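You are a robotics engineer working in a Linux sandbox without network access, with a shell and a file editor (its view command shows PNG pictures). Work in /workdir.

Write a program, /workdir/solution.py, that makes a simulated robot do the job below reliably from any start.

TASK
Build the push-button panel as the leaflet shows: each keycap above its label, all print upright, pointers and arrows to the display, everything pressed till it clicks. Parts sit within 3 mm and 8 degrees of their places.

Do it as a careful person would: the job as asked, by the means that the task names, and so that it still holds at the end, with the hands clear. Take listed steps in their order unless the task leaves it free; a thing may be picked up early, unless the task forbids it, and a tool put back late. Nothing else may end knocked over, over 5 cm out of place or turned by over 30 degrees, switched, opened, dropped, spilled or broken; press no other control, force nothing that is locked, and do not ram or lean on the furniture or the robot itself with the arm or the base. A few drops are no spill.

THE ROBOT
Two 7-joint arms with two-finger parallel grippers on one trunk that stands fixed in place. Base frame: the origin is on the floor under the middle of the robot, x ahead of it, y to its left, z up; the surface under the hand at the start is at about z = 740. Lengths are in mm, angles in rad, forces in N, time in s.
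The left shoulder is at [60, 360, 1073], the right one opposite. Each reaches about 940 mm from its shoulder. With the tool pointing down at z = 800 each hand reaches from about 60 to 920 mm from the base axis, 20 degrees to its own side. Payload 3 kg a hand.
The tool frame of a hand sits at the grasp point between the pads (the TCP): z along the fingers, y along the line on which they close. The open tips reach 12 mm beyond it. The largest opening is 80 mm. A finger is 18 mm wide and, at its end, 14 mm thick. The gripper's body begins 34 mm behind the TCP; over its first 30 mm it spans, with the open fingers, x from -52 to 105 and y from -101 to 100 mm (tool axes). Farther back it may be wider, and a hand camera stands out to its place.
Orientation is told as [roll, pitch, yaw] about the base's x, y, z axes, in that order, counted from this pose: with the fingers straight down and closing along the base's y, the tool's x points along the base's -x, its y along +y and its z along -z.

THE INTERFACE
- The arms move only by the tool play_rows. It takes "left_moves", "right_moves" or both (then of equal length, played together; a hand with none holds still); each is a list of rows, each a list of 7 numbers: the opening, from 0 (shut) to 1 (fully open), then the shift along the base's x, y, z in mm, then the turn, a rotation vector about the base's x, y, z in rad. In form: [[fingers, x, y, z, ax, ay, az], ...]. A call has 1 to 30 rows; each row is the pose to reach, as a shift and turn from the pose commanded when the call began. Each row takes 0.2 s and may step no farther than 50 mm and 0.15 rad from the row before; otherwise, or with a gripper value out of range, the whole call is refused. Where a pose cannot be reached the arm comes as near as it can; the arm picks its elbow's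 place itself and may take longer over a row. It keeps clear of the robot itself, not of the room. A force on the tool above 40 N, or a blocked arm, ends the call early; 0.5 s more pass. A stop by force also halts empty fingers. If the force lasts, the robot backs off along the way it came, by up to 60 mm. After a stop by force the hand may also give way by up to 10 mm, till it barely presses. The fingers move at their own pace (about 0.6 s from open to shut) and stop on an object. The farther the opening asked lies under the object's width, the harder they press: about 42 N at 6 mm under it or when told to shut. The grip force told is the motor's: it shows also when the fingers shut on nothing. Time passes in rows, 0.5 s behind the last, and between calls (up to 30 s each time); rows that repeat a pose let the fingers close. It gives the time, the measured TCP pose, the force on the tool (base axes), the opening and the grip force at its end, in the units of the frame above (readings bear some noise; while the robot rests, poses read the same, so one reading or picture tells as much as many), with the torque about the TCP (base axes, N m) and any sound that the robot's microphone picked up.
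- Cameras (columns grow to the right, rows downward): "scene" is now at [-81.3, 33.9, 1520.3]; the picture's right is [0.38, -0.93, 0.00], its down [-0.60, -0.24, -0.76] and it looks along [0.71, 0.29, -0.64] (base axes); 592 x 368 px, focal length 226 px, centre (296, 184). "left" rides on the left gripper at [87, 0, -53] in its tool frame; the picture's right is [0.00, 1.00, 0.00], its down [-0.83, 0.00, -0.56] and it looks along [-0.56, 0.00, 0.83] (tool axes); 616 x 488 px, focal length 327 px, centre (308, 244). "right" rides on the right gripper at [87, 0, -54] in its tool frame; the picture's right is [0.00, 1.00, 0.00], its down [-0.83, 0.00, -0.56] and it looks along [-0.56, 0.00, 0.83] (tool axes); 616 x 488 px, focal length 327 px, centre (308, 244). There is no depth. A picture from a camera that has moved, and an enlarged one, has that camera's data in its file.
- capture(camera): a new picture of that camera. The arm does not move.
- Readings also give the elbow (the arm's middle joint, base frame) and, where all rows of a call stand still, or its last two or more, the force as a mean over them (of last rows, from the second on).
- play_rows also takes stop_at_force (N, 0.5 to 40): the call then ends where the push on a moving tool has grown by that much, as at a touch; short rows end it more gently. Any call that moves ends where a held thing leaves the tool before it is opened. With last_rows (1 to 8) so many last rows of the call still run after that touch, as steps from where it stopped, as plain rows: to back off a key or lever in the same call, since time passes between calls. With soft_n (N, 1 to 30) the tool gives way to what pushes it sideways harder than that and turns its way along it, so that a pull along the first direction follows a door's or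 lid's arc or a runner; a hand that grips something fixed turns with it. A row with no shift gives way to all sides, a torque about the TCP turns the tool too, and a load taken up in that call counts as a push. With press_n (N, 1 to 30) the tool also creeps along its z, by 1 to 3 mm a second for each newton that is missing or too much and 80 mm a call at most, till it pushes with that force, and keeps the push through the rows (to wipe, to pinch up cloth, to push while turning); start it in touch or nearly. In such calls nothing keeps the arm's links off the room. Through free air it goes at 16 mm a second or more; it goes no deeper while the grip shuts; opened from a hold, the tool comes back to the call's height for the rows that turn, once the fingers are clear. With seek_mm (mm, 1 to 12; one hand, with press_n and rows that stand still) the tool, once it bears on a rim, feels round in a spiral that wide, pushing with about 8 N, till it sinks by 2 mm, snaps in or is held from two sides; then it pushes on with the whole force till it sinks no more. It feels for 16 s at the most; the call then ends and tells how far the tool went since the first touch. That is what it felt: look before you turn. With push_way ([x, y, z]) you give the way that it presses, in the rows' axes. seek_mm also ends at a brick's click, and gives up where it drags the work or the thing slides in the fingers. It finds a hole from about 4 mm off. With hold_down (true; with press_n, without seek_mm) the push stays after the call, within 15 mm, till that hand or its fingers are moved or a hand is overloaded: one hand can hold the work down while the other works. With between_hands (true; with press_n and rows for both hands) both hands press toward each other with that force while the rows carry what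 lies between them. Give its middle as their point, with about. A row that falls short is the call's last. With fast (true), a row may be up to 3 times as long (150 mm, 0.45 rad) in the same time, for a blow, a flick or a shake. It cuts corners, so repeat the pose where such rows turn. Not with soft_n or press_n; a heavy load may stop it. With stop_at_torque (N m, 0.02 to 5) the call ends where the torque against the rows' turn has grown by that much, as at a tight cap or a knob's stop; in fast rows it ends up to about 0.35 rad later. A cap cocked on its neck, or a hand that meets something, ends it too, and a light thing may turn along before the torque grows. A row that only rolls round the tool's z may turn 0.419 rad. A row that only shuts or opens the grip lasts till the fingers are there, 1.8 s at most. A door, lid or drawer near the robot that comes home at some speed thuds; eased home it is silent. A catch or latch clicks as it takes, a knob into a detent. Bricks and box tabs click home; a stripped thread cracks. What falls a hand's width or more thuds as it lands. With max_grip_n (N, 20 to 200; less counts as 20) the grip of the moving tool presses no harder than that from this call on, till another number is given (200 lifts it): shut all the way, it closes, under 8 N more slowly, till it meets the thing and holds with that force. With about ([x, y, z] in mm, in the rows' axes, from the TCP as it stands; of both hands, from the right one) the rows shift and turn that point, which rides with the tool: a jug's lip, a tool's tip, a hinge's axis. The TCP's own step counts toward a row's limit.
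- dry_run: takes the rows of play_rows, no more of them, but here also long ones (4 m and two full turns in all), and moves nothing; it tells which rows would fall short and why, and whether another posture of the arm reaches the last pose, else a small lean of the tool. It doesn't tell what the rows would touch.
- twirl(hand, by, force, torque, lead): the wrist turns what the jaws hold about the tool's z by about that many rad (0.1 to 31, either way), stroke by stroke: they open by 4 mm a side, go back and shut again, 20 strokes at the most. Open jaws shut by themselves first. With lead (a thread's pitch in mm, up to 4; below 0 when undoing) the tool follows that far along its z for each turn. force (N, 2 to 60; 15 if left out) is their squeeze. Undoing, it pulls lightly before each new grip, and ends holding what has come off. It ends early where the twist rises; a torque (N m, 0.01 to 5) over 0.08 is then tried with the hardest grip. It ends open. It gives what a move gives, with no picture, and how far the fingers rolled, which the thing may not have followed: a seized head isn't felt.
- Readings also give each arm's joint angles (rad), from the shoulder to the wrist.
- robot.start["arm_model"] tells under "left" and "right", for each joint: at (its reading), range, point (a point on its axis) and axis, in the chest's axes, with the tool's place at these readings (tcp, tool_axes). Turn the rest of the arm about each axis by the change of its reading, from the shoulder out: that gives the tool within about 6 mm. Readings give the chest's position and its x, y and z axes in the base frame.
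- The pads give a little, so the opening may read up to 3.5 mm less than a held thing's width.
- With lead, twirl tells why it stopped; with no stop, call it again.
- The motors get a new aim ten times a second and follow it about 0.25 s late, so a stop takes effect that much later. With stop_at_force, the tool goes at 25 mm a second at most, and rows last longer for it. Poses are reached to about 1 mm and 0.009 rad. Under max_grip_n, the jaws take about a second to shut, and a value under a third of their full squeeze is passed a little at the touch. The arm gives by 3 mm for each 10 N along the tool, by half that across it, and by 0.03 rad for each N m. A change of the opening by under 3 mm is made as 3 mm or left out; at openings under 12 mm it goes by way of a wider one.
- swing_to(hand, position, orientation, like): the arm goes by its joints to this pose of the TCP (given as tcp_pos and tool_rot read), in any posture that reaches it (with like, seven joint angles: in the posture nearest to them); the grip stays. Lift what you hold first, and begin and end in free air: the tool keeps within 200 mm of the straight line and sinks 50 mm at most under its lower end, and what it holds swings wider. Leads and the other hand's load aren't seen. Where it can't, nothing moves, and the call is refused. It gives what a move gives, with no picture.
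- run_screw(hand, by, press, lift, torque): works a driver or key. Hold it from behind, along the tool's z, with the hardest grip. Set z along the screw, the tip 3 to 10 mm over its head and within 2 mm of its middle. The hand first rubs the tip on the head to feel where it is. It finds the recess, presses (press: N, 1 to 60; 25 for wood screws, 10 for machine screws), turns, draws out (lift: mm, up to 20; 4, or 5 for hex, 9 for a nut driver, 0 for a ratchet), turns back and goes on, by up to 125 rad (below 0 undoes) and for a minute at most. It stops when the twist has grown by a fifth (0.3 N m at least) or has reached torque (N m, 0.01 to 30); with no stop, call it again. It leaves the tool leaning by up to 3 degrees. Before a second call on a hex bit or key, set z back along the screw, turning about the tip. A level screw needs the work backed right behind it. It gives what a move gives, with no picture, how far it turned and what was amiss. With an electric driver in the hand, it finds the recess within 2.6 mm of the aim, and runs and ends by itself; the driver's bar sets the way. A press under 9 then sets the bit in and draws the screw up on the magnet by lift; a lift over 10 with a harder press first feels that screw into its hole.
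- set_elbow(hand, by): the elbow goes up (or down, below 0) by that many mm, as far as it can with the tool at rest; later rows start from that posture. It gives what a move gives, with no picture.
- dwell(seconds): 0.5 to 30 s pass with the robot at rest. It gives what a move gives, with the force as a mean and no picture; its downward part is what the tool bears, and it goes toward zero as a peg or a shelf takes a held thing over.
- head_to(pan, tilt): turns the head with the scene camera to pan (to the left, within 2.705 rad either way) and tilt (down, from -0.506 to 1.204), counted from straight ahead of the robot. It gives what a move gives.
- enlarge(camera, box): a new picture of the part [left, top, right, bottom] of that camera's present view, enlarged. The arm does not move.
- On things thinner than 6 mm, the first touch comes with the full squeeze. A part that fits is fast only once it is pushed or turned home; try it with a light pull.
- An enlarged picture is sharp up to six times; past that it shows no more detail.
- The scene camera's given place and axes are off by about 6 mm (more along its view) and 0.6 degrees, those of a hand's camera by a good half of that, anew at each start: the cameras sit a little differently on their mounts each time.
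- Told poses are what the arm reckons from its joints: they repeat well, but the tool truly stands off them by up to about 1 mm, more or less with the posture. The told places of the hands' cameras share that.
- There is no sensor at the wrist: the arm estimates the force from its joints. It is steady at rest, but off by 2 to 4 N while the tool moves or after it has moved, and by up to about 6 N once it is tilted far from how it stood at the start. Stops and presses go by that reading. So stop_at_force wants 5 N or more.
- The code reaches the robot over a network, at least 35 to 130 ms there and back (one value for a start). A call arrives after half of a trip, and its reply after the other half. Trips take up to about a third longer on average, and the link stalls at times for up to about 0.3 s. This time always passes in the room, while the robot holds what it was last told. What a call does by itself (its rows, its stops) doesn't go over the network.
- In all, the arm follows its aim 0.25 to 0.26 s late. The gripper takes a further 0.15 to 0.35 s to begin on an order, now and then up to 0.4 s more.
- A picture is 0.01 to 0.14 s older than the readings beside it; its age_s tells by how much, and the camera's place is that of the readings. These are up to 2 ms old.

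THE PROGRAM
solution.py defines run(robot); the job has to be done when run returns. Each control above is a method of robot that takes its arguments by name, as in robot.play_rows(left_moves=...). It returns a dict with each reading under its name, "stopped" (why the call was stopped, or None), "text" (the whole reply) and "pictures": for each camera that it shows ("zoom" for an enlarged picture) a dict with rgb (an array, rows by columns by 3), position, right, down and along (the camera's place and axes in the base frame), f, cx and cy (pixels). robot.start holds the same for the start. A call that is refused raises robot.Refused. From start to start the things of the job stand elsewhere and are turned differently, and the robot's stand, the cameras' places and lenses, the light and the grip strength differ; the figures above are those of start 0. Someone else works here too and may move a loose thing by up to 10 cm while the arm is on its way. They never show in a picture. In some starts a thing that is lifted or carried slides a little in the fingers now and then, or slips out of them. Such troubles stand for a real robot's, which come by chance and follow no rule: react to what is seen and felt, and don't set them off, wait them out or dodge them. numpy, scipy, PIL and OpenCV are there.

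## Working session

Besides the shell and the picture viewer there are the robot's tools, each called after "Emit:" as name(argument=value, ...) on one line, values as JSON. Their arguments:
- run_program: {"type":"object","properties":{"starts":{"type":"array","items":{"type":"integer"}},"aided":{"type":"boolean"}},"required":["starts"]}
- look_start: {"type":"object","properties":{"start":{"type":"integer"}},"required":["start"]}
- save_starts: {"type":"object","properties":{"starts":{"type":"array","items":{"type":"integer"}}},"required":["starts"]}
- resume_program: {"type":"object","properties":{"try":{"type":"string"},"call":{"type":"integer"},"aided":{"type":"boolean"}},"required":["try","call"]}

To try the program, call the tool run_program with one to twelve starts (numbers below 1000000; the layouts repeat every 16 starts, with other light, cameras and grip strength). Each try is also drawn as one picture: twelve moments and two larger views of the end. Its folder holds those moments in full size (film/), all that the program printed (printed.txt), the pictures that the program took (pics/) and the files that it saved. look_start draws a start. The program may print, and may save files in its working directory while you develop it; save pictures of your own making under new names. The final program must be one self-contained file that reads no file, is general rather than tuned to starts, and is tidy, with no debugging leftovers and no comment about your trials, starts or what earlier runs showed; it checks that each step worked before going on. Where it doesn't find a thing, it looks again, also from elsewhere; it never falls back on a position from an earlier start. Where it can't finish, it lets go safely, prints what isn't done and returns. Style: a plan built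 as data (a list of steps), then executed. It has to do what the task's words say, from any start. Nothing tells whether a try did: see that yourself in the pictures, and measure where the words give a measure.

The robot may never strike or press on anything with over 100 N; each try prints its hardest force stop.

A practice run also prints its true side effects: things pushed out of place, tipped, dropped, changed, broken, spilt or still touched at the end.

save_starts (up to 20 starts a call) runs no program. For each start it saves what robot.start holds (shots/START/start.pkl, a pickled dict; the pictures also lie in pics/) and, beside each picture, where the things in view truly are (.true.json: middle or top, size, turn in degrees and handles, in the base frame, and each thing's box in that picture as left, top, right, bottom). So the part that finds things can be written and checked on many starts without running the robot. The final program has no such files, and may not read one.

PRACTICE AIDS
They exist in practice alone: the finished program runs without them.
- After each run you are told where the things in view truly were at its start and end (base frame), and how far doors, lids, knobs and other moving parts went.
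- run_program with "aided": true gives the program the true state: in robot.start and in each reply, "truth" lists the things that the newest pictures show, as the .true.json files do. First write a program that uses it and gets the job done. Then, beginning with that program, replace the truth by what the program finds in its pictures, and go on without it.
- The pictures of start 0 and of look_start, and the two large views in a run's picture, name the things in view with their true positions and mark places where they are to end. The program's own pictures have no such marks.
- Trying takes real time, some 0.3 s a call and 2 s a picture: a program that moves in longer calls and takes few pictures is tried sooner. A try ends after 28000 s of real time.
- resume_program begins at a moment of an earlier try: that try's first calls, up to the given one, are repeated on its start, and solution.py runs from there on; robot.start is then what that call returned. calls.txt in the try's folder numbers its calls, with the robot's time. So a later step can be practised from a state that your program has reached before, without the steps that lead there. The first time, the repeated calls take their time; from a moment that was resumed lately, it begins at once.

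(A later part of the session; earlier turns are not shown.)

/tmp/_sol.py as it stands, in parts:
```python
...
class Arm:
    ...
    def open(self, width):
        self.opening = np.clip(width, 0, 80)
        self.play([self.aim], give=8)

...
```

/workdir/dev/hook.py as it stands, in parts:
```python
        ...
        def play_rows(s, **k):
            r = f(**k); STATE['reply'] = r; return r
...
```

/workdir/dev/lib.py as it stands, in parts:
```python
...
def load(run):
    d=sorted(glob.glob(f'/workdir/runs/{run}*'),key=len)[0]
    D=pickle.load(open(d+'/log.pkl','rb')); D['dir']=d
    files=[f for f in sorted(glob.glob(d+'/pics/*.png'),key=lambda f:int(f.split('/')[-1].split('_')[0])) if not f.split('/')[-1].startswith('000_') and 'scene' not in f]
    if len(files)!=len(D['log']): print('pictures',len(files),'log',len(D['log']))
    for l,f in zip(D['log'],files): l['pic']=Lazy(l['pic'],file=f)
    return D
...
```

```bash
cd /workdir && cat dev/src/f_find.py; cat dev/brief.sh dev/full.sh; ls runs | tail -20; ls runs/019_start10
```

```text
# ---------------------------------------------------------------- finding the panel and the parts

BARE_PANEL, LEAFLET_FOOT = bare_panel(), leaflet_foot()
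FAMILIES = [list(CAP_PRINTS), ["blue ring", "orange ring"], ["display"], ["bezel"], ["knob"], ["spring"], ["OPEN"]]
TWINS = {"6": "9", "9": "6", "0": "0"}  # what a digit nearly looks like upside down


@dataclass(eq=False)
class Part:
    name: str
    pose: np.ndarray
    seated: bool = False
    sightings: int = 0

    @property
    def shape(self):
        return SHAPES[self.name]

    @property
    def middle(self):
        return apply(self.pose, self.shape.middle)

    def corners(self, margin=0.0):
        """Points whose hull holds the part."""
        half, height = self.shape.size[:2] / 2 + margin, self.shape.size[2]
        loop = oblong(*half, self.shape.corner + margin)
        return apply(self.pose, np.concatenate([np.c_[loop, np.full(len(loop), z)] for z in (0, height + margin)]))


def find_panel(view, near, reach, turn, rise):
    """The panel's pose within reach, turn and rise of a guess, and how much of it the picture bears out."""
    cell = 3.0 if reach > 60 else 2.0
    poses = [moved(near, UP * z, UP * yaw) for z in np.linspace(-rise, rise, 1 + 2 * int(rise / 4))
             for yaw in np.linspace(-turn, turn, 1 + 2 * int(turn / 0.02))]
    fits = [refine([view], BARE_PANEL, pose, (9, 9, 9, 0.02, 0.02, 1), reaches=(3, 2, 2, 1, 1))
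            for _, pose in search(view, BARE_PANEL, poses, reach, cell, count=3)]
    return max(fits, key=lambda fit: fit[1])


def read_labels(view, panel):
    """Reads the label under each key stem; gives each word's stem, or None if the picture doesn't tell."""
    scores = np.zeros((len(CAP_PRINTS), len(KEY_STEMS)))
    for k, text in enumerate(CAP_PRINTS):
        label = Shape((9, 26, 0), 0, np.zeros((0, 11)), ink=word(text, *LABELS[text]), dark=True, face=(4.5, 13))
        for j, (x, y) in enumerate(KEY_STEMS):
            shifts = grid(np.arange(-1, 1.1, 0.5), np.arange(-1, 1.1, 0.5), [0]).reshape(-1, 3)
            scores[k, j] = print_match(view, label, [panel @ frame(at) for at in shifts + (x - LABEL_BELOW_STEM, y, 0)]).max()
    words, stems = linear_sum_assignment(-scores)
    if scores[words, stems].min() < 0.6:
        return None
    return {text: KEY_STEMS[j] for text, j in zip(CAP_PRINTS, stems)}


def fit_camera(sightings, panel):
    """The camera's error and the panel's pose that best explain (camera's told pose, panel as it saw it) pairs."""
    corners = grid((-60, 45), (-100, 100), [0]).reshape(-1, 3)
    doubt = np.array([5, 5, 5, 0.01, 0.01, 0.01, 20, 20, 0.5, 0.03])

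    def unpack(x):
        x = x * doubt
        return moved(np.eye(4), x[:3], x[3:6]), frame(panel[:3, 3] + x[6:9], heading(panel) + x[9])

    def errors(x):
        error, trial_panel = unpack(x)
        result = [x]
        for told, seen in sightings:
            expected, observed = apply(inv(told @ error) @ trial_panel, corners), apply(seen, corners)
            result.append((expected[:, :2] / expected[:, 2:] * observed[:, 2:] - observed[:, :2]).ravel() / 0.3)
        return np.concatenate(result)

    fit = least_squares(errors, np.zeros(10), loss="soft_l1", f_scale=2)
    return *unpack(fit.x), 0.3 * np.sqrt(np.mean(fit.fun[10:] ** 2))


def find_leaflet(view, near):
    """The pose of a standing leaflet's foot near a guess, and how much of it the picture bears out."""
    _, pose = search(view, LEAFLET_FOOT, [moved(near, turn=UP * yaw) for yaw in np.arange(-0.15, 0.15, 0.01)], 45, 2.0)[0]
    return refine([view], LEAFLET_FOOT, pose, reaches=(3, 2, 1))


def sureness(view, shape, pose, share):
    """Above 0 where the picture bears out both the edges and the print of a fitted shape."""
    if not shape.ink:
        return share - 0.6
    return min(print_match(view, shape, [pose])[0] - 0.65, share - 0.5)


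def locate(view, shape, guess, others):
    """The shape's pose near a guess or else near one of the other poses; None if the picture shows it nowhere."""
    fits = [refine([view], shape, guess, LOOSE)]
    if sureness(view, shape, *fits[0]) < 0.25:
        fits += [refine([view], shape, rough, LOOSE) for _, rough in search(view, shape, others, 6, None, True, 5)]
    pose, share = max(fits, key=lambda fit: sureness(view, shape, *fit))
    return pose if sureness(view, shape, pose, share) > 0 else None


def identify(view, near, reach, families=FAMILIES):
    """The part that stands within reach of a point, or None."""
    found = []
    for names in families:
        shape = SHAPES[names[0]]
        yaws = np.arange(0, 2 * pi / shape.folds, 0.5 if shape.folds == 1 else 0.09)
        score, rough = search(view, shape, [frame(near, yaw) for yaw in yaws], reach)[0]
        if score < 0.2:
            continue
        guesses = [(0, names[0], rough)]
        if shape is RING:
            red, _, blue = np.median(view.colours(view.pixels(apply(rough, shape.face))[None])[0], axis=0)
            names = ["blue ring" if blue > red else "orange ring"]
        if shape.ink:
            turns = [rough @ frame(yaw=2 * pi * k / shape.folds) for k in range(shape.folds)]
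            guesses = [(match, name, pose) for name in names
                       for match, pose in zip(print_match(view, SHAPES[name], turns), turns)]
        for _, name, pose in sorted(guesses, key=lambda guess: -guess[0])[:5 if len(names) > 1 else 2]:
            pose, share = refine([view], SHAPES[name], pose)
            sure = sureness(view, SHAPES[name], pose, share)
            found.append((sure + (sure > 0 and bool(shape.ink)), name, pose))
    sure, name, pose = max(found, key=lambda item: item[0], default=(0, None, None))
    if sure <= 0:
        return None
    if name in TWINS:
        readings = [Part(name, pose), Part(TWINS[name], pose @ frame(yaw=pi))]
        return min(readings, key=lambda part: print_misfit(view, part.shape, refine([view], part.shape, part.pose)[0]))
    return Part(name, pose)


CELL = 1.5
MAP_X, MAP_Y = np.arange(-380, 330, CELL), np.arange(-640, 640, CELL)


def rough_patches(view, plane):
    """Which cells of a level plane the view shows well, and which of them show an edge rather than plain table."""
    slope = np.hypot(*(norm(cv2.Sobel(view.rgb, cv2.CV_32F, *way), axis=2) for way in ((1, 0), (0, 1)))) / 8
    seen = view.shows(plane) & (unit(view.eye - plane)[..., 2] > 0.64)
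    slope = cv2.remap(slope, np.float32(view.pixels(plane)), None, cv2.INTER_LINEAR)
    rough = np.uint8((slope > 3.2 * np.percentile(slope[seen], 40) + 2) & seen) if seen.any() else np.uint8(seen)
    lines = cv2.morphologyEx(cv2.dilate(rough, np.ones((3, 3))), cv2.MORPH_OPEN, np.ones((91, 1)))
    return seen, cv2.morphologyEx(np.uint8(rough > lines), cv2.MORPH_CLOSE, np.ones((7, 7)))


#!/bin/bash
grep -v "^    " /workdir/runs/$1/notes.txt | grep -v "^  ! \(pick\|attempt\|insert\)" | sed 's/np.float64//; s/  */ /g; s/\[ /[/g' | cut -c1-170
#!/bin/bash
awk -v n="$2" -v k="${3:-1}" '/^== /{on=0; if ($0 ~ "^== " n " ") {c++; if (c==k) on=1}} on' /workdir/runs/$1/notes.txt | sed 's/np.float64//; s/  */ /g; s/\[ /[/g; s/(left hand)//; s/(right hand)//; s/: changed by as much.*//' | cut -c1-170
017_start0
017_start10
017_start11
017_start12
017_start13
017_start14
017_start15
017_start4
017_start7
017_start8
017_start9
018_start0
018_start10
018_start12
018_start14
018_start9
019_start1
019_start10
019_start13
019_start5
calls.txt
film
film.png
log.pkl
notes.txt
pics
printed.txt
solution.py
```

```bash
cd /workdir/dev && ./brief.sh 019_start10 | tail -50; cat ../runs/019_start10/printed.txt; tail -30 ../runs/019_start10/calls.txt | cut -c1-250
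```

```text
feel_in [770.05 -143.65 764.42]
inspect [0.72 -1.35 0.71] [-0.4 0.3 0.7] CLICK
== 4 51
plan_transfer 4 [762.55 -358.89 739.44] [0. 0. -131.2] ('right', '[0. 0. 13.6] [0. 0. 180.]', 12, 6, (6.2), True)
sight 4 [761.7 -358.98 739.95] [0. 0. -131.2]
pick True [-0.57 0. -13.12] [0.2 -0.1 -179.9]
check_hold [0. 0.43 -13.69] [0.2 0. -179.8]
panel_here [-0.03 -0.79 0.18] [-0.7 0.3 -0.2]
check_hold [1.67 0.45 -14.72] [0.1 0.6 -179.7]
feel_in [732.78 -71.2 763.03]
inspect [-0.38 -0.07 0.63] [0.4 0.5 0.3] CLICK
== 5 51
plan_transfer 5 [716.39 -325.87 739.44] [0. 0. 159.5] ('right', '[0. 0. 13.6] [0. 0. -90.]', 12, 2.4, (14.5), True)
sight 5 [715.67 -325.8 740.05] [-0. 0. 159.7]
pick True [-0.22 0. -13.85] [0.2 0.2 90.1]
check_hold [-0.23 0.44 -13.87] [0.7 0.2 90.4]
panel_here [-0.59 -0.88 0.15] [-0.4 0.6 0.3]
check_hold [-0.09 0.48 -13.81] [-0.3 0. 90.6]
check_hold [0.58 0.5 -14.23] [-0.5 -0. 90.2]
plan_transfer 5 [515.53 6.22 739.44] [0. 0. 0.1] ('right', '[0. 0. 13.6] [0. 0. 90.]', 12, 2.4, (10.6), True)
sight 5 [515.37 6.31 740.43] [0. 0. -0.3]
pick True [-0.35 0. -13.71] [-0.3 -0.1 -90. ]
check_hold [0.19 0.25 -14.02] [-0.4 -0.2 -90.1]
panel_here [-0.53 -0.66 0.41] [-0.7 0.3 -0.4]
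check_hold [0.23 0.26 -14.06] [-0.5 -0.2 -90.1]
feel_in [734.78 -107.45 764.91]
inspect [-0.02 -0.95 0.44] [0. 0.2 0.3] CLICK
== 6 53
plan_transfer 6 [540.12 -85.64 739.44] [-0. 0. 149.9] ('right', '[0. 0. 13.6] [0. 0. -90.]', 12, 2.4, (11.0), True)
sight 6 [540.66 -84.52 739.9 ] [-0. 0. 149.9]
pick True [-0.04 0. -13.53] [-0. 0.2 90. ]
 ! follow Mishap('the arm fell short')
 ! follow Mishap('the arm fell short')
 ! free_hands Mishap('the arm fell short')
 ! follow Mishap('the arm fell short')
 ! free_hands Mishap('the arm fell short')
 ! follow Mishap('the arm fell short')
 ! free_hands Mishap('the arm fell short')
 ! follow Mishap('the arm fell short')
 ! free_hands Mishap('the arm fell short')
 ! follow Mishap('the arm fell short')
 ! free_hands Mishap('the arm fell short')
 ! follow Mishap('the arm fell short')
 ! free_hands Mishap('the arm fell short')
 ! follow Mishap('the arm fell short')
 ! free_hands Mishap('the arm fell short')
 ! follow Mishap('the arm fell short')
 ! free_hands Mishap('the arm fell short')
 ! follow Mishap('the arm fell short')
 ! free_hands Mishap('the arm fell short')
not done the 6 could not be fitted
499 568.0 s play_rows
500 568.0 s enlarge
501 568.8 s play_rows
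502 568.9 s enlarge
503 568.9 s enlarge
504 569.7 s play_rows
505 571.2 s play_rows
506 578.8 s play_rows
507 579.6 s play_rows
508 580.3 s play_rows
509 581.0 s play_rows
510 581.8 s play_rows
511 583.0 s play_rows
512 584.0 s play_rows
513 584.0 s enlarge
514 586.1 s play_rows
515 586.1 s enlarge
516 587.0 s play_rows
517 588.7 s play_rows
518 590.4 s play_rows
519 594.9 s play_rows
520 595.7 s play_rows
521 596.5 s play_rows
522 597.2 s play_rows
523 598.0 s play_rows
524 598.8 s play_rows
525 599.5 s play_rows
526 600.3 s play_rows
527 601.1 s play_rows
528 601.8 s play_rows
```

```bash
cd /workdir/dev && ./full.sh 019_start10 6 | head -60; python - <<'E'
import pickle, numpy as np
np.set_printoptions(precision=3, suppress=True, linewidth=200)
L=pickle.load(open('/workdir/runs/019_start10/log.pkl','rb'))
for s in ('left','right'):
    m=L['start']['arm_model'][s]
    for k,v in m.items(): print(s,k,np.array(v))
E
```

```text
== 6 53
plan_transfer 6 [540.12 -85.64 739.44] [-0. 0. 149.9] ('right', '[0. 0. 13.6] [0. 0. -90.]', 12, 2.4, (11.0), True)
 586.1 r follow<g [539.89 -85.2 780.28] err [-0.23 0.44 -0.76] [1. 2. 1.] F [1.4 -0.5 0.6] w 31.4 
sight 6 [540.66 -84.52 739.9 ] [-0. 0. 149.9]
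 587.0 r move<pick [540.52 -84.57 767.93] err [-0.09 0.69 -0.92] [2. 3. 0.] F [0.7 0.3 1.8] w 31.4 
 588.7 r move<lower [540.82 -84.57 753.33] err [0.21 0.68 -0.52] [2. 3. 0.] F [1.5 1.5 1.9] w 31.4 
 590.4 r open<pick [540.82 -84.57 753.43] err [0.21 0.68 -0.42] [2. 3. 0.] F [1.4 1.5 2. ] w 18.4 
pick True [-0.04 0. -13.53] [-0. 0.2 90. ]
 594.9 r follow<g [717.44 -136.76 801.13] err [-17.58 5.11 -1.84] [-2. -1. 252.] F [0.2 -0.4 -0.1] w 18.4 right hand out of reach, approached as far as the arm can: row 2
 ! follow Mishap('the arm fell short')
 ! attempt Mishap('the arm fell short')
 595.7 r follow<g [709.68 -132.21 801.03] err [195.21 -137.97 28.06] [10. 7. 0.] F [0.4 -0.5 0.6] w 18.4 right hand out of reach, approached as far as the arm can: row 1 
 ! follow Mishap('the arm fell short')
 ! free_hands Mishap('the arm fell short')
 596.5 r follow<g [701.51 -128.05 801.03] err [187.04 -133.81 28.06] [17. 11. 10.] F [1.6 0.3 0.6] w 18.4 right hand out of reach, approached as far as the arm can: row 1
 ! follow Mishap('the arm fell short')
 ! free_hands Mishap('the arm fell short')
 597.2 r follow<g [694.43 -124.49 801.43] err [179.96 -130.26 28.46] [25. 15. 9.] F [0.8 -0.1 0.3] w 18.4 right hand out of reach, approached as far as the arm can: row 1
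 ! follow Mishap('the arm fell short')
 ! free_hands Mishap('the arm fell short')
 598.0 r follow<g [685.57 -119.23 801.23] err [171.1 -124.99 28.26] [25. 16. 9.] F [0.3 0.5 0.1] w 18.4 right hand out of reach, approached as far as the arm can: row 1 (
 ! follow Mishap('the arm fell short')
 ! free_hands Mishap('the arm fell short')
 598.8 r follow<g [678. -114.97 801.03] err [163.53 -120.74 28.06] [35. 24. 9.] F [-0.4 -0.1 0.4] w 18.4 right hand out of reach, approached as far as the arm can: row 1 
 ! follow Mishap('the arm fell short')
 ! free_hands Mishap('the arm fell short')
 599.5 r follow<g [670.33 -110.52 800.33] err [155.86 -116.28 27.36] [43. 32. 5.] F [-0.7 0. 1.1] w 18.4 right hand out of reach, approached as far as the arm can: row 1 
 ! follow Mishap('the arm fell short')
 ! free_hands Mishap('the arm fell short')
 600.3 r follow<g [662.66 -106.46 800.73] err [148.19 -112.22 27.76] [44. 30. 8.] F [-0.1 -0.2 1.6] w 18.4 right hand out of reach, approached as far as the arm can: row 
 ! follow Mishap('the arm fell short')
 ! free_hands Mishap('the arm fell short')
 601.1 r follow<g [658.38 -103.73 800.43] err [143.91 -109.49 27.46] [50. 30. 11.] F [0. -0.1 1.7] w 18.4 right hand out of reach, approached as far as the arm can: row 1
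 ! follow Mishap('the arm fell short')
 ! free_hands Mishap('the arm fell short')
 601.8 r follow<g [654. -101.1 800.53] err [139.53 -106.86 27.56] [52. 39. -2.] F [-0.3 -0.4 1.2] w 18.4 right hand out of reach, approached as far as the arm can: row 1 
 ! follow Mishap('the arm fell short')
 ! free_hands Mishap('the arm fell short')
left at [ 0.354 -0.058  0.084  2.108  0.005  1.09   0.438]
left range [[-2.862  2.862]
 [-1.728  1.728]
 [-2.862  2.862]
 [ 0.105  3.037]
 [-2.862  2.862]
 [-0.576  3.124]
 [-3.648  2.077]]
left point [[ 60.  360.    0. ]
 [ 60.  360.    0. ]
 [ 42.7 366.4 315.5]
 [117.3 331.5 320.3]
 [460.6 171.4 216.5]
 [460.6 171.4 216.5]
 [540.5 134.3 109.6]]
left axis [[ 0.     0.    -1.   ]
 [ 0.346  0.938  0.   ]
 [ 0.055 -0.02  -0.998]
 [ 0.424  0.906  0.005]
 [-0.805  0.374  0.461]
 [ 0.422  0.907  0.   ]
 [-0.001  0.     1.   ]]
left slides [False False False False False False False]
left tcp [540.6 134.2   9.6]
left tool_axes [[-1.    -0.003 -0.001]
 [-0.003  1.    -0.   ]
 [ 0.001 -0.    -1.   ]]
right at [ 0.024 -0.265  0.067  2.387  0.02   1.02   0.077]
right range [[-2.862  2.862]
 [-1.728  1.728]
 [-2.862  2.862]
 [ 0.105  3.037]
 [-2.862  2.862]
 [-0.576  3.124]
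 [-3.648  2.077]]
right point [[  60.  -360.     0. ]
 [  60.  -360.     0. ]
 [ -22.9 -362.   304.9]
 [  56.4 -354.6  326.5]
 [ 425.5 -324.2  195.9]
 [ 425.5 -324.2  195.9]
 [ 513.2 -317.4   88.8]]
right axis [[ 0.     0.     1.   ]
 [-0.024  1.     0.   ]
 [-0.262 -0.006  0.965]
 [-0.088  0.996 -0.018]
 [ 0.85   0.066 -0.523]
 [-0.078  0.997 -0.   ]
 [-0.    -0.    -1.   ]]
right slides [False False False False False False False]
right tcp [ 513.2 -317.4  -11.2]
right tool_axes [[-1. -0.  0.]
 [-0.  1. -0.]
 [-0. -0. -1.]]
```

```bash
cd /workdir && cat > solution.py <<'E'
import numpy as np
def show(tag, r):
    print(tag, r['time'], r['right_tcp_pos'], r['right_tool_rot'], r['right_joint angles'], r['right_elbow'], r['stopped'])
    print('   ', ' | '.join(l for l in r['text'].split('\n') if not l.startswith(('stop','left_','right_','chest','head','time')))[:700])
def run(robot):
    show('start', robot.start)
    print(list(robot.start))
    o = 12.4/80
    rows = [[o, -35*k, 18*k, 0, 0, 0, 0] for k in (1, 2, 3, 4)]
    r = robot.dry_run(right_moves=rows); print('dry', r['text'][:900], list(r))
    r = robot.play_rows(right_moves=[[o, 0, 0, 20*k, 0, 0, 0] for k in (1, 2, 3)]); show('up', r)
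    r = robot.set_elbow(hand='right', by=100); show('elbow', r)
    r = robot.dry_run(right_moves=rows); print('dry', r['text'][:900])
    try:
        r = robot.swing_to(hand='right', position=r['right_tcp_pos'], orientation=r['right_tool_rot'], like=[0.3, 0.6, 0, 1.6, 0, 1, -1.2]); show('swing', r)
    except robot.Refused as e: print('refused', e)
    r = robot.dry_run(right_moves=rows); print('dry', r['text'][:900])
E
```

```text
(no output)
```

Emit:
resume_program(try="019_start10", call=519)

```text
start 10: the program crashed; ended at 597 s after 4 calls; force stops 1, the hardest at 40 N; side effects: kp key six is still touched; picture: runs/020_start10/film.png
truly, at the start (base frame, mm): time dial ring middle [527.0, 65.0, 744.0], turned 53.0 degrees; power dial ring middle [684.0, 196.0, 744.0], turned -92.0 degrees; button spring middle [745.0, 186.0, 746.0], turned -113.0 degrees; seven keycap middle [636.0, -275.0, 746.0], turned -145.0 degrees; start keycap middle [840.0, -332.0, 746.0], turned -86.0 degrees; two keycap middle [569.0, -325.0, 746.0], turned 121.0 degrees; four keycap middle [765.0, -358.0, 746.0], turned 139.0 degrees; nine keycap middle [494.0, -165.0, 746.0], turned 152.0 degrees; zero keycap middle [653.0, -229.0, 746.0], turned 119.0 degrees; stop keycap middle [829.0, -38.0, 746.0], turned 62.0 degrees; one keycap middle [547.0, -185.0, 746.0], turned 49.0 degrees; six keycap middle [541.0, -85.0, 746.0], turned 60.0 degrees; three keycap middle [774.0, -237.0, 746.0], turned -13.0 degrees; eight keycap middle [577.0, -387.0, 746.0], turned -173.0 degrees; five keycap middle [718.0, -325.0, 746.0], turned 70.0 degrees; pointer knob middle [564.0, 260.0, 749.0], turned -40.0 degrees
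truly, at the end (base frame, mm): time dial ring middle [716.0, 45.0, 764.0], turned -90.0 degrees; power dial ring middle [716.0, -15.0, 764.0], turned -90.0 degrees; button spring middle [658.0, 15.0, 766.0], turned -136.0 degrees; seven keycap middle [636.0, -275.0, 746.0], turned -145.0 degrees; start keycap middle [840.0, -332.0, 746.0], turned -86.0 degrees; two keycap middle [771.0, -106.0, 769.0], turned -90.0 degrees; four keycap middle [736.0, -70.0, 769.0], turned -90.0 degrees; nine keycap middle [494.0, -165.0, 746.0], turned 152.0 degrees; zero keycap middle [653.0, -229.0, 746.0], turned 119.0 degrees; stop keycap middle [829.0, -38.0, 746.0], turned 62.0 degrees; one keycap middle [771.0, -70.0, 769.0], turned -90.0 degrees; six keycap middle [718.0, -136.0, 853.0], turned -75.0 degrees; three keycap middle [771.0, -142.0, 769.0], turned -90.0 degrees; eight keycap middle [577.0, -387.0, 746.0], turned -173.0 degrees; five keycap middle [736.0, -106.0, 769.0], turned -90.0 degrees; pointer knob middle [716.0, 46.0, 778.0], turned -90.0 degrees
start 594.9 [718.6, -136.4, 801.8] [0.005, -0.002, -1.314] [2.857, -1.011, -2.374, 1.543, -0.826, 0.932, 2.075] [363.2, -389.0, 1191.1] None
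    right hand out of reach, approached as far as the arm can: row 20 (row 20: joint 1, 7 at its end (1 is at the shoulder); short by 8.0 mm and 0.105 rad) | right joints allow a turn about the tool's z of: [0.0, -5.76]
['stopped', 'text', 'time', 'left_tcp_pos', 'left_tool_rot', 'left_force', 'left_torque', 'left_gripper_width', 'left_gripper_force', 'left_joint angles', 'left_elbow', 'right_tcp_pos', 'right_tool_rot', 'right_force', 'right_torque', 'right_gripper_width', 'right_gripper_force', 'right_joint angles', 'right_elbow', 'right hand out of reach, approached as far as the arm can', "right joints allow a turn about the tool's z of", 'chest position', 'chest axes', 'head pan, tilt', 'stops so far', 'pictures', 'arm_model']
dry right hand would fall short: row 1, 2, 3, 4 (row 1: joint 1, 7 at its end (1 is at the shoulder); short by 30.0 mm and 0.017 rad; another posture of the arm reaches the last pose) ['stopped', 'text', 'right hand would fall short', 'pictures']
up 596.1 [718.0, -136.2, 861.5] [0.004, -0.002, -1.312] [2.812, -0.922, -2.3, 1.566, -0.777, 1.014, 2.054] [349.1, -394.0, 1220.1] None
    right joints allow a turn about the tool's z of: [0.0, -5.76]
elbow 597.0 [718.5, -136.2, 861.9] [0.005, -0.002, -1.312] [2.84, -0.897, -2.342, 1.567, -0.733, 0.993, 2.035] [347.9, -388.0, 1224.9] None
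    right hand out of reach, approached as far as the arm can: row 1
dry right hand would fall short: row 2, 3, 4 (row 2: joint 1, 7 at its end (1 is at the shoulder); short by 30.0 mm and 0.017 rad; another posture of the arm reaches the last pose)
Traceback (most recent call last):
  File "solution.py", line 15, in run
    r = robot.swing_to(hand='right', position=r['right_tcp_pos'], orientation=r['right_tool_rot'], like=[0.3, 0.6, 0, 1.6, 0, 1, -1.2]); show('swing', r)
                                              ~^^^^^^^^^^^^^^^^^
KeyError: 'right_tcp_pos'
```

```bash
cd /workdir/runs && for r in 019_start10 019_start13 019_start1 019_start5; do echo "#### $r"; grep -n -B4 -A2 "above 40\|over 40\| 40 N\|blocked" $r/notes.txt | sed 's/np.float64//; s/  */ /g; s/\[ /[/g' | cut -c1-230 | head -30; done; cd ../dev; ./brief.sh 019_start13 | grep -v "^pick True\|^sight\|^panel_here" | cut -c1-140
```

```text
#### 019_start10
148- 284.1 l push<insert [712.74 46.83 782.1 ] err [2.94 -2.14 16.16] [-4. -12. -1.] F [-2. 1.8 28.9] w 29.3 
149- 284.9 l push<insert [712.74 46.83 782.1 ] err [3.37 -2.43 17.8 ] [-4. -12. -1.] F [-0.8 1.8 29.8] w 29.3 
150- 285.6 l push<insert [712.64 46.83 782.1 ] err [3.52 -2.69 19.08] [-4. -15. -1.] F [-0.2 0.3 31.1] w 29.3 
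151- 286.4 l push<insert [712.44 46.83 782.1 ] err [3.44 -2.77 19.84] [-4. -13. -1.] F [0.1 -0.1 32.4] w 29.3 
152: 287.0 l ease<push [712.94 46.73 782.4 ] err [-0.16 -0.07 0.8 ] [-1. 1. -0.] F [-1.7 0.1 5.2] w 29.3 stopped in row 1 (left hand): passed its limit at 40 N (the readings
153- 288.2 l open<let_go [713.04 47.03 782.1 ] err [-0.56 0.33 0.2 ] [1. -0. 0.] F [0.5 0.7 3.5] w 36.3 
154- 289.1 l rise<let_go [712.74 47.03 809.5 ] err [-0.86 0.33 -0.4 ] [-0. 0. 0.] F [0.8 0.5 -0.2] w 36.3 
#### 019_start13
#### 019_start1
#### 019_start5
fit_camera 7 [0.93 -2.58 -2.01] [665.9 -44.11 760.41] -5.1 0.25
fit_camera 7 [0.53 0.55 4.73] [665.03 -43.85 760.08] 0.8 0.31
fit_camera 8 [0.4 0.58 4.55] [664.98 -43.87 760.23] 1.5 0.3
20 parts
== display 33
plan_transfer display [897.32 245.18 740.41] [-0. -0. 69.] ('left', '[0. 0. 16.32] [0. -25.8 -105. ]', 12, 10, (20.3), False)
 ! check_hold Mishap('the display sits badly in the fingers')
plan_transfer display [491.46 -43.69 740.41] [0. 0. 44.9] ('right', '[0. 0. 13.6] [0. 0. 90.]', 12, 6, (5.8), True)
pick False False
plan_transfer display [491.18 -41.42 740.21] [-0. 0. 28.] ('right', '[0. 0. 13.6] [0. 0. 90.]', 12, 6, (5.8), True)
check_hold [0.63 -0.11 -14.16] [0.4 0.1 -90.1]
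check_hold [0.66 -0.1 -14.17] [0.4 0.2 -90.1]
feel_in [717.15 16.76 761.55]
inspect [-0.23 -1.28 -0.28] [0.4 0.1 -0. ] CLICK
== bezel 35
plan_transfer bezel [498.38 119.45 740.41] [-0. 0. 159.2] ('left', '[0. 0. 13.6] [0. 0. 90.]', 12, 6, (6.3), True)
check_hold [-0.07 0.11 -14.08] [-0.1 -0. -90.1]
check_hold [0.07 0.1 -14.15] [-0. -0.1 -90.1]
inspect [-0.01 0.92 -0.13] [0.1 -0.1 0.5] CLICK
== blue ring 35
plan_transfer blue ring [706.55 299.77 740.41] [0. -0. -0.8] ('left', '[0. 0. 13.6] [0. 0. 165.]', 12, 6, (6.6), True)
check_hold [1.05 0.1 -13.93] [0.4 -0.2 -165.3]
check_hold [1.04 0.1 -13.92] [0.4 -0.2 -165.3]
feel_in [665.89 46.63 759.87]
inspect [0.88 -0.25 -0.89] [0. -0.1 0.1] silent
== orange ring 36
plan_transfer orange ring [459.26 20.91 740.41] [-0. 0. 127.8] ('right', '[0. 0. 13.6] [0. 0. 45.]', 12, 6, (6.9), True)
check_hold [0.51 -0.06 -13.29] [0.2 -0.2 -45. ]
check_hold [0.51 -0.07 -13.29] [0.2 -0.2 -45. ]
inspect [0.19 -0.71 -0.05] [-0. 0. -0.1] silent
== knob 37
plan_transfer knob [748.84 370.85 740.41] [0. 0. -113.7] ('left', '[0. 0. 13.6] [0. 0. 0.]', 12, 6, (6.4), True)
check_hold [-5.24 0.1 -12.93] [-0.2 11.2 -0.1]
check_hold [-5.36 0.14 -12.74] [-0.1 10.9 -0.1]
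feel_in [670.13 43.78 774.47]
 ! check_hold Mishap('the knob sits badly in the fingers')
 ! check_hold Mishap('the knob sits badly in the fingers')
plan_transfer knob [489.75 6. 740.41] [0. 0. -1.6] ('right', '[0. 0. 13.6] [0. 0. 0.]', 12, 6, (5.9), True)
pick False False
plan_transfer knob [497.5 4.16 740.75] [0. -0. -3.1] ('right', '[0. 0. 13.6] [0. 0. 0.]', 12, 6, (5.9), True)
check_hold [-5.82 -0.02 -11.73] [-0. 11.2 -0.2]
check_hold [-6.15 0.03 -11.61] [0.1 11. -0.5]
feel_in [662.71 47. 770.3 ]
inspect [-2.82 0.25 2.6 ] [-1.3 -0. 1.2] silent
plan_transfer knob [664.17 46.6 771.63] [-1.3 -0. 0.9] ('right', '[0. 0. 13.6] [0. 0. 0.]', 12, 6, (5.9), True)
check_hold [-5.52 0.3 -12.5 ] [0.4 12.4 -7.4]
check_hold [-1.21 0.48 -14.21] [1. 5.1 -11.3]
feel_in [665.38 46.99 770.29]
inspect [-1.36 -1.23 -0.35] [0.2 -0.5 -1.8] CLICK
== knob 42
plan_transfer knob [440.12 303.67 740.41] [0. 0. -110.3] ('left', '[0. 0. 13.6] [0. 0. -30.]', 12, 6, (6.3), True)
check_hold [0.65 -0.04 -14.04] [-0.8 -1. 30.8]
check_hold [0.42 0.03 -13.9 ] [-0.8 -0.3 30.1]
feel_in [665.25 -13.12 770.93]
inspect [-0.76 0.54 0.17] [-0.3 -1.1 -0. ] CLICK
== spring 43
plan_transfer spring [640.38 311.18 740.41] [-0. -0. -16.3] ('left', '[0. 0. 13.6] [0. 0. -45.]', 12, 6, (6.5), True)
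check_hold [-0.8 0.12 -13.81] [-0.1 1.1 -15.4]
check_hold [-1.21 0.09 -13.56] [-0.4 1.2 -15.7]
inspect [0.52 -0.36 0.77] [-0.4 -0.1 1.4] silent
== OPEN 45
plan_transfer OPEN [658.86 202.54 740.41] [-0. 0. -116.1] ('left', '[0. 0. 13.6] [0. 0. -90.]', 12, 6, (9.6), True)
check_hold [-0.09 0.09 -13.82] [-0.1 0.1 89.7]
check_hold [-0.02 0.07 -13.86] [-0.1 0.1 89.6]
inspect [0.29 0.64 -0.48] [0.1 0.1 0.1] CLICK
== 1 45
plan_transfer 1 [760.57 -357.65 740.41] [0. 0. -72.5] ('right', '[0. 0. 13.6] [0. 0. 90.]', 12, 6, (5.6), True)
check_hold [0.55 -0.12 -13.94] [1.1 0.1 -90. ]
check_hold [0.67 -0.16 -14.01] [1.3 -0.1 -90.4]
inspect [0.55 -0.13 0.13] [1.9 -0.1 0.4] CLICK
== 2 46
plan_transfer 2 [580.41 -277.45 740.41] [0. 0. 33.6] ('right', '[0. 0. 13.6] [0. 0. 90.]', 12, 6, (5.8), True)
check_hold [-0.34 -0.18 -13.61] [-0.1 -0. -90.3]
check_hold [-0.32 -0.17 -13.68] [-0.5 0. -90.4]
feel_in [721.9 -107.21 765.54]
inspect [-0.51 -2.37 0.28] [0. 0.3 0.3] CLICK
plan_transfer 2 [721.55 -107.54 763.83] [-0. 0.3 0.2] ('right', '[0. 0. 13.6] [0. 0. 90.]', 8, 6, (5.8), True)
check_hold [-0.17 -0.35 -14.76] [-4.7 -1.5 -89.6]
check_hold [-0.49 -0.43 -14.93] [-7.5 -2. -89.4]
inspect [0.69 -0.64 0.19] [0.2 0.1 0.6] silent
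press False
inspect [0.34 -1.1 0.29] [-0. 0.3 0.5] silent
== 3 46
plan_transfer 3 [624.82 -263.57 740.41] [-0. 0. 112.7] ('right', '[0. 0. 13.6] [0. 0. 90.]', 12, 6, (5.9), True)
 ! sight Mishap('the 3 is no longer there')
plan_transfer 3 [714.57 -269.37 740.41] [-0. 0. 113.1] ('right', '[0. 0. 13.6] [0. 0. 90.]', 12, 6, (5.9), True)
check_hold [0.34 -0.22 -13.76] [-0.4 -0.3 -90.2]
check_hold [0.42 -0.22 -13.85] [-0.7 -0.3 -89.6]
inspect [-0.08 -0.52 0.3 ] [-0.5 0.3 -0.3] CLICK
== 4 49
plan_transfer 4 [673.34 -306.89 740.41] [0. 0. 145.3] ('right', '[0. 0. 13.6] [0. 0. 0.]', 12, 6, (6.4), True)
check_hold [0.1 -0.13 -14.45] [-0.2 0.2 -0.2]
check_hold [0.27 -0.09 -14.66] [0. 0.7 0. ]
feel_in [685.99 -70.05 765.3 ]
inspect [-2.19 -1.03 0.21] [0.5 -0.2 0.7] CLICK
plan_transfer 4 [685.63 -70.29 764.25] [0.5 -0.2 0.3] ('right', '[0. 0. 13.6] [0. 0. 0.]', 5, 6, (7.3), True)
check_hold [-0.43 -0.13 -14.08] [-0.3 -1.3 0.3]
check_hold [-0.26 -0.16 -14.11] [-0.4 -2.5 0.2]
inspect [-0.19 -0.44 -0.13] [0.4 -0. 0.6] silent
press False
inspect [0.55 -0.72 0.73] [0.5 -0.1 0.6] silent
plan_transfer 4 [687.32 -69.94 764.34] [0.5 -0.1 0.3] ('left', '[0. 0. 13.6] [0. 0. 0.]', 5, 6, (7.1), True)
check_hold [0.21 0.01 -13.59] [-0.5 -0.7 0.1]
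check_hold [0.32 0.02 -13.59] [-0.5 -1.1 0.2]
feel_in [685.69 -69.22 764.46]
inspect [-0.27 -0.17 0.26] [0.3 -0. 0.4] silent
press False
inspect [-0.71 -0.03 0.39] [0.4 -0. 0.4] silent
== 5 50
plan_transfer 5 [505.07 -380.07 740.41] [-0. 0. -9.6] ('right', '[0. 0. 13.6] [0. 0. 90.]', 12, 2.4, (10.6), True)
check_hold [-0.33 -0.19 -13.76] [0. 0.1 -90.7]
check_hold [0.4 -0.17 -14.24] [-0.2 0.3 -90.1]
feel_in [686.43 -106.18 764.78]
inspect [-0.18 -1.71 0.53] [0.2 0.3 0. ] CLICK
== 6 51
plan_transfer 6 [503.72 -141.13 740.41] [0. 0. -107.3] ('right', '[0. 0. 13.6] [0. 0. 90.]', 12, 2.4, (10.9), True)
check_hold [-0.76 -0.19 -13.61] [-0.5 0.1 -90.5]
check_hold [-0.71 -0.19 -13.6 ] [-0.3 0. -90.6]
feel_in [687.13 -141.41 764.86]
inspect [0.94 -0.66 -0.03] [0. 0.3 -0. ] CLICK
== 7 51
plan_transfer 7 [400.43 -229.79 740.41] [-0. -0. 48.] ('right', '[0. 0. 13.6] [0. 0. 0.]', 12, 6, (6.0), True)
check_hold [0.27 0.01 -14.37] [0.3 0. 0.2]
check_hold [1.99 -0.04 -15.38] [0.2 -0.2 0. ]
feel_in [653.64 -70.1 764.24]
inspect [-0.8 -0.95 0.22] [-0.1 -0.2 0.8] CLICK
== 8 51
plan_transfer 8 [575.15 -422.37 740.41] [-0. -0. -154.] ('right', '[0. 0. 13.6] [0. 0. 90.]', 12, 2.4, (11.0), True)
check_hold [-0.03 -0.22 -14.18] [-0.3 -0.2 -90.4]
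check_hold [1.33 -0.21 -14.99] [-0.1 -0.1 -90.2]
inspect [-0.33 -0.68 1. ] [-0. 0.3 0.2] CLICK
== 9 52
plan_transfer 9 [852.58 -345.47 740.41] [-0. -0. -68.6] ('right', '[0. 0. 15.72] [0. -17.2 90. ]', 12, 2.4, (14.9), True)
check_hold [-5.06 -0.22 -15.21] [-17.1 -0.3 -90.5]
check_hold [-4.11 -0.2 -15.82] [-17. -0.3 -90.6]
feel_in [651.15 -142.15 764.6 ]
inspect [0.19 -1.3 -0.39] [0.2 0.1 0.2] CLICK
== STOP 52
plan_transfer STOP [459.91 -175.44 740.41] [-0. 0. -96.4] ('left', '[0. 0. 13.6] [0. 0. 0.]', 12, 6, (6.1), True)
check_hold [-0.29 0.18 -15.67] [-0.1 0.5 -0.3]
check_hold [-0.16 0.17 -15.71] [-0.1 0.2 -0.4]
inspect [0.62 0.33 0.41] [0.1 -0.7 0.1] CLICK
== 0 52
plan_transfer 0 [753.64 -306.14 740.41] [-0. 0. 37.1] ('right', '[0. 0. 13.6] [0. 0. 0.]', 12, 10, (5.1), False)
check_hold [-0.33 0.01 -14.08] [0. 0. -0.2]
plan_transfer 0 [515.67 -18.22 740.41] [0. 0. 89.9] ('right', '[0. 0. 13.6] [0. 0. 90.]', 12, 2.4, (10.8), True)
check_hold [-0.38 -0.19 -13.7 ] [0.1 0. -90.6]
check_hold [-0.12 -0.2 -13.83] [0.3 -0. -90.5]
feel_in [615.88 -106.39 764.98]
inspect [-1.05 -1.51 0.21] [0. 0.1 0.3] CLICK
== START 53
plan_transfer START [664.19 -381.21 740.41] [0. 0. -15.9] ('right', '[0. 0. 13.6] [0. 0. 90.]', 12, 2.4, (10.6), True)
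check_hold [-0.61 -0.18 -12.45] [0.2 -0.1 -90.1]
check_hold [-0.55 -0.17 -12.47] [0.3 -0. -90.2]
inspect [0.26 1.35 0.17] [0.7 0.4 -0. ] CLICK
```

```bash
cd /workdir/dev && ./full.sh 019_start10 knob 1 | head -60; cat t12.py; python t12.py 019_start13 knob 300 16
```

```text
== knob 35
plan_transfer knob [632.12 261.75 739.44] [-0. 0. 120.1] ('left', '[0. 0. 13.6] [0. 0. 135.]', 12, 6, (6.2), True)
 215.7 l follow<g [631.21 261.22 780.24] err [-0.9 -0.53 -0.8 ] [-1. -5. 0.] F [1.1 -1. 0.4] w 42.1 
sight knob [632.85 262.36 740.14] [-0. 0. 120.4]
 216.5 l move<pick [633.07 261.7 774.7 ] err [-0.71 -1.72 -0.37] [-1. -5. -5.] F [-0.3 0.2 0.5] w 42.1 
 218.6 l move<lower [632.87 261.4 753.8 ] err [-0.91 -2.02 -0.27] [-1. -5. -5.] F [0.9 -0.7 1.6] w 42.1 
 219.8 l open<pick [633.07 262.2 753.7 ] err [-0.71 -1.22 -0.37] [-1. -5. -5.] F [0.8 -1.4 1.3] w 28.9 
pick True [-0.1 0. -13.56] [0.2 -0.2 -134.7]
 224.0 l follow<g [714.87 44.9 802.9 ] err [-0.74 -1.43 -0.1 ] [-0. 0. 3.] F [-0.5 0.7 -0.8] w 28.9 
check_hold [6.45 0.28 -17.14] [1.3 2.4 -131.4]
 224.9 l move<insert [719.42 42.52 803.74] err [-0.86 -0.36 -0.41] [-3. 4. -4.] F [0. -0.2 0. ] w 28.9 
panel_here [-0.98 -0.91 0.12] [0.2 0.1 0.5]
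check_hold [8.96 0.25 -18.3 ] [2.2 3.4 -129.8]
 ! attempt Mishap('the knob does not go on')
 227.0 l follow<g [518.41 -0.94 777.62] err [-1.04 -0.84 -0.68] [1. 2. 3.] F [1.5 0.3 0.4] w 28.9 
check_hold [15.34 -0.58 -21.44] [4.9 4.3 -128.9]
 229.7 l move<lower [522.57 -4.45 760.34] err [-0.63 -0.55 -0.63] [1. -0. -2.] F [-0.5 1.6 0.1] w 28.9 
 230.4 l ease<lay_down [522.37 -4.55 760.54] err [-0.83 0.05 0.34] [0. 0. 0.] F [-0.4 1.5 0.2] w 28.9 
 231.6 l open<let_go [522.47 -5.45 759.84] err [-0.73 -0.85 -0.36] [0. 0. 0.] F [0.3 1.9 -0.5] w 39.9 
 232.5 l rise<let_go [522.17 -5.35 787.74] err [-1.03 -0.75 -0.46] [-1. -1. -0.] F [0.3 -0.1 -1.2] w 39.9 
 239.6 l follow<g [455.47 6.15 951.74] err [-1.33 -0.46 -0.06] [0. 0. 0.] F [-0.1 0.5 -0.4] w 39.9 
plan_transfer knob [514.62 5.71 739.44] [0. 0. 1.] ('right', '[21. -0. 13.6] [0. 0. 90.]', (8.0), np.float64(8.0), np.float64(11.1), False)
 247.9 l follow<g [399.05 478.96 978.6 ] err [-0.95 -1.04 -0.84] [0. 0. -3.] F [-0.8 0.6 1.4] w 39.9 
 251.4 r follow<g [535.81 7.02 781.66] err [0.2 0.93 0.62] [0. 0. 3.] F [1. -0.4 1.5] w 79.9 
 ! sight Mishap('the knob is no longer there')
 ! pick Mishap('the knob is no longer there')
 ! attempt Mishap('the knob is no longer there')
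 255.1 r follow<g [400.44 -479.58 979.49] err [0.44 0.42 0.05] [7. -2. -3.] F [0.9 1.5 1.9] w 79.9 
 258.0 l follow<g [456.55 5.26 950.8 ] err [-0.26 -1.35 -1.01] [3. -0. -3.] F [-0.7 -0.7 -0.6] w 39.9 
plan_transfer knob [562.83 259.92 739.44] [-0. -0. 50.1] ('left', '[0. 0. 13.6] [0. 0. 0.]', 12, 6, (6.0), True)
 261.8 l follow<g [562.84 259.76 780.79] err [0.01 -0.16 -0.24] [1. 2. 0.] F [0.6 0. 0.7] w 42.9 
sight knob [562.39 258.87 740.1 ] [-0. -0. 49.9]
 262.6 l move<pick [562.54 258.64 774.4 ] err [-0.22 -0.85 -0.74] [1. 2. 1.] F [0.9 0.7 0.7] w 42.9 
 264.7 l move<lower [562.34 258.54 753.1 ] err [-0.42 -0.95 -1.04] [1. 2. 2.] F [-0.3 -0.1 0.9] w 42.9 
 265.9 l open<pick [562.34 258.44 753.2 ] err [-0.42 -1.05 -0.94] [1. 2. 2.] F [0. 0.1 0.9] w 29.3 
pick True [0.37 0. -13.11] [-0.1 -0. -0.1]
 268.2 l follow<g [714.54 45.14 802.3 ] err [-0.72 -1.05 -0.24] [5. -2. -2.] F [0. 0.4 0.1] w 29.3 
check_hold [-4.7 -0.05 -11.93] [-0.1 11. -0. ]
 269.3 l move<insert [718.19 46.14 798.53] err [-0.25 -0.8 -0.89] [1. -2. -6.] F [0.5 -0.4 1.2] w 29.3 
panel_here [-1.63 0.06 0.44] [0.7 0.5 0.5]
check_hold [-4.59 -0.06 -11.97] [0.1 10.9 0.2]
 270.2 l move<insert [716.04 46.33 792. ] err [-0.84 -0.91 -0.38] [4. -3. -2.] F [0.8 1.5 0.1] w 29.3 
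 271.5 l move<lower [716.04 46.33 791.9 ] err [-0.84 -0.91 11.52] [2. -3. -0.] F [1.1 1.3 0.6] w 29.3 stopped in row 4 
 279.7 l feel_in<g [712.94 46.73 782.6 ] err [-3.76 0.43 -8.8 ] [0. 7. -0.] F [0. 0.6 2.5] w 29.3 the left tool went since the first touch: [-3.1, 0.6, -9.2] stopped in r
feel_in [710.63 46.72 769.98]
 280.4 l push<insert [713.04 46.73 782.5 ] err [-0.16 -0.22 3.4 ] [0. 0. 0.] F [-1.8 2.1 6.8] w 29.3 
 281.2 l push<insert [712.94 46.73 782.3 ] err [0.33 -0.63 6.2 ] [-2. -5. -0.] F [-1. 0.9 10.9] w 29.3 
 281.9 l push<insert [712.94 46.73 782.1 ] err [0.84 -0.91 9. ] [-2. -7. -0.] F [-4. 2.2 16.4] w 29.3 
 282.6 l push<insert [712.94 46.73 782.1 ] err [1.64 -1.32 12. ] [-4. -9. -1.] F [-3.8 2.5 20.3] w 29.3 
 283.4 l push<insert [712.94 46.63 782.1 ] err [2.43 -1.87 15. ] [-4. -10. -1.] F [-5.6 4. 30.1] w 29.3 
 284.1 l push<insert [712.74 46.83 782.1 ] err [2.94 -2.14 16.16] [-4. -12. -1.] F [-2. 1.8 28.9] w 29.3 
 284.9 l push<insert [712.74 46.83 782.1 ] err [3.37 -2.43 17.8 ] [-4. -12. -1.] F [-0.8 1.8 29.8] w 29.3 
 285.6 l push<insert [712.64 46.83 782.1 ] err [3.52 -2.69 19.08] [-4. -15. -1.] F [-0.2 0.3 31.1] w 29.3 
 286.4 l push<insert [712.44 46.83 782.1 ] err [3.44 -2.77 19.84] [-4. -13. -1.] F [0.1 -0.1 32.4] w 29.3 
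 287.0 l ease<push [712.94 46.73 782.4 ] err [-0.16 -0.07 0.8 ] [-1. 1. -0.] F [-1.7 0.1 5.2] w 29.3 stopped in row 1 : passed its limit at 40 N (the readings
 288.2 l open<let_go [713.04 47.03 782.1 ] err [-0.56 0.33 0.2 ] [1. -0. 0.] F [0.5 0.7 3.5] w 36.3 
 289.1 l rise<let_go [712.74 47.03 809.5 ] err [-0.86 0.33 -0.4 ] [-0. 0. 0.] F [0.8 0.5 -0.2] w 36.3 
inspect [1.13 0.24 1.05] [-0.1 -0.9 0.2] silent
 290.7 l follow<g [714.46 46.49 806.33] err [-0.24 -0.05 -1.09] [-1. -2. -3.] F [0.8 -0.6 -0.2] w 0.0 
 292.3 l move<lower [714.96 46.69 800.13] err [-0.12 -0.12 2.08] [-1. -2. -3.] F [0.7 0. 0.1] w 0.0 stopped in row 5 
from lib import *
D=load(sys.argv[1]); ims=[]; sel=sys.argv[2].split(',') if len(sys.argv)>2 else None; size=int(sys.argv[3]) if len(sys.argv)>3 else 300
for l in D['log']:
    if l['step'] and l['tag'] in ('sight','check_hold','inspect') and (not sel or l['step'] in sel):
        v=lview(l)
        if 'part' in l:
            n,p=l['part']; s=SHAPES[n]; q,sh=refine([v],s,p,reaches=(.3,)); ims.append(draw(v,s,p,size,f"{l['n']} {l['tag']} {n} {sh:.2f} {print_match(v,s,[p])[0] if s.ink else 0:.2f}"))
        else:
            im=l['pic']['rgb'][::-1,64:-64][:,::-1]; im=cv2.resize(im,(size,size),interpolation=cv2.INTER_AREA); cv2.putText(im,f"{l['n']} {l['tag']} fail",(3,13),0,.45,(255,255,0),1); ims.append(im)
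sheet(ims[:int(sys.argv[4]) if len(sys.argv)>4 else 20],n=1500//size)
```

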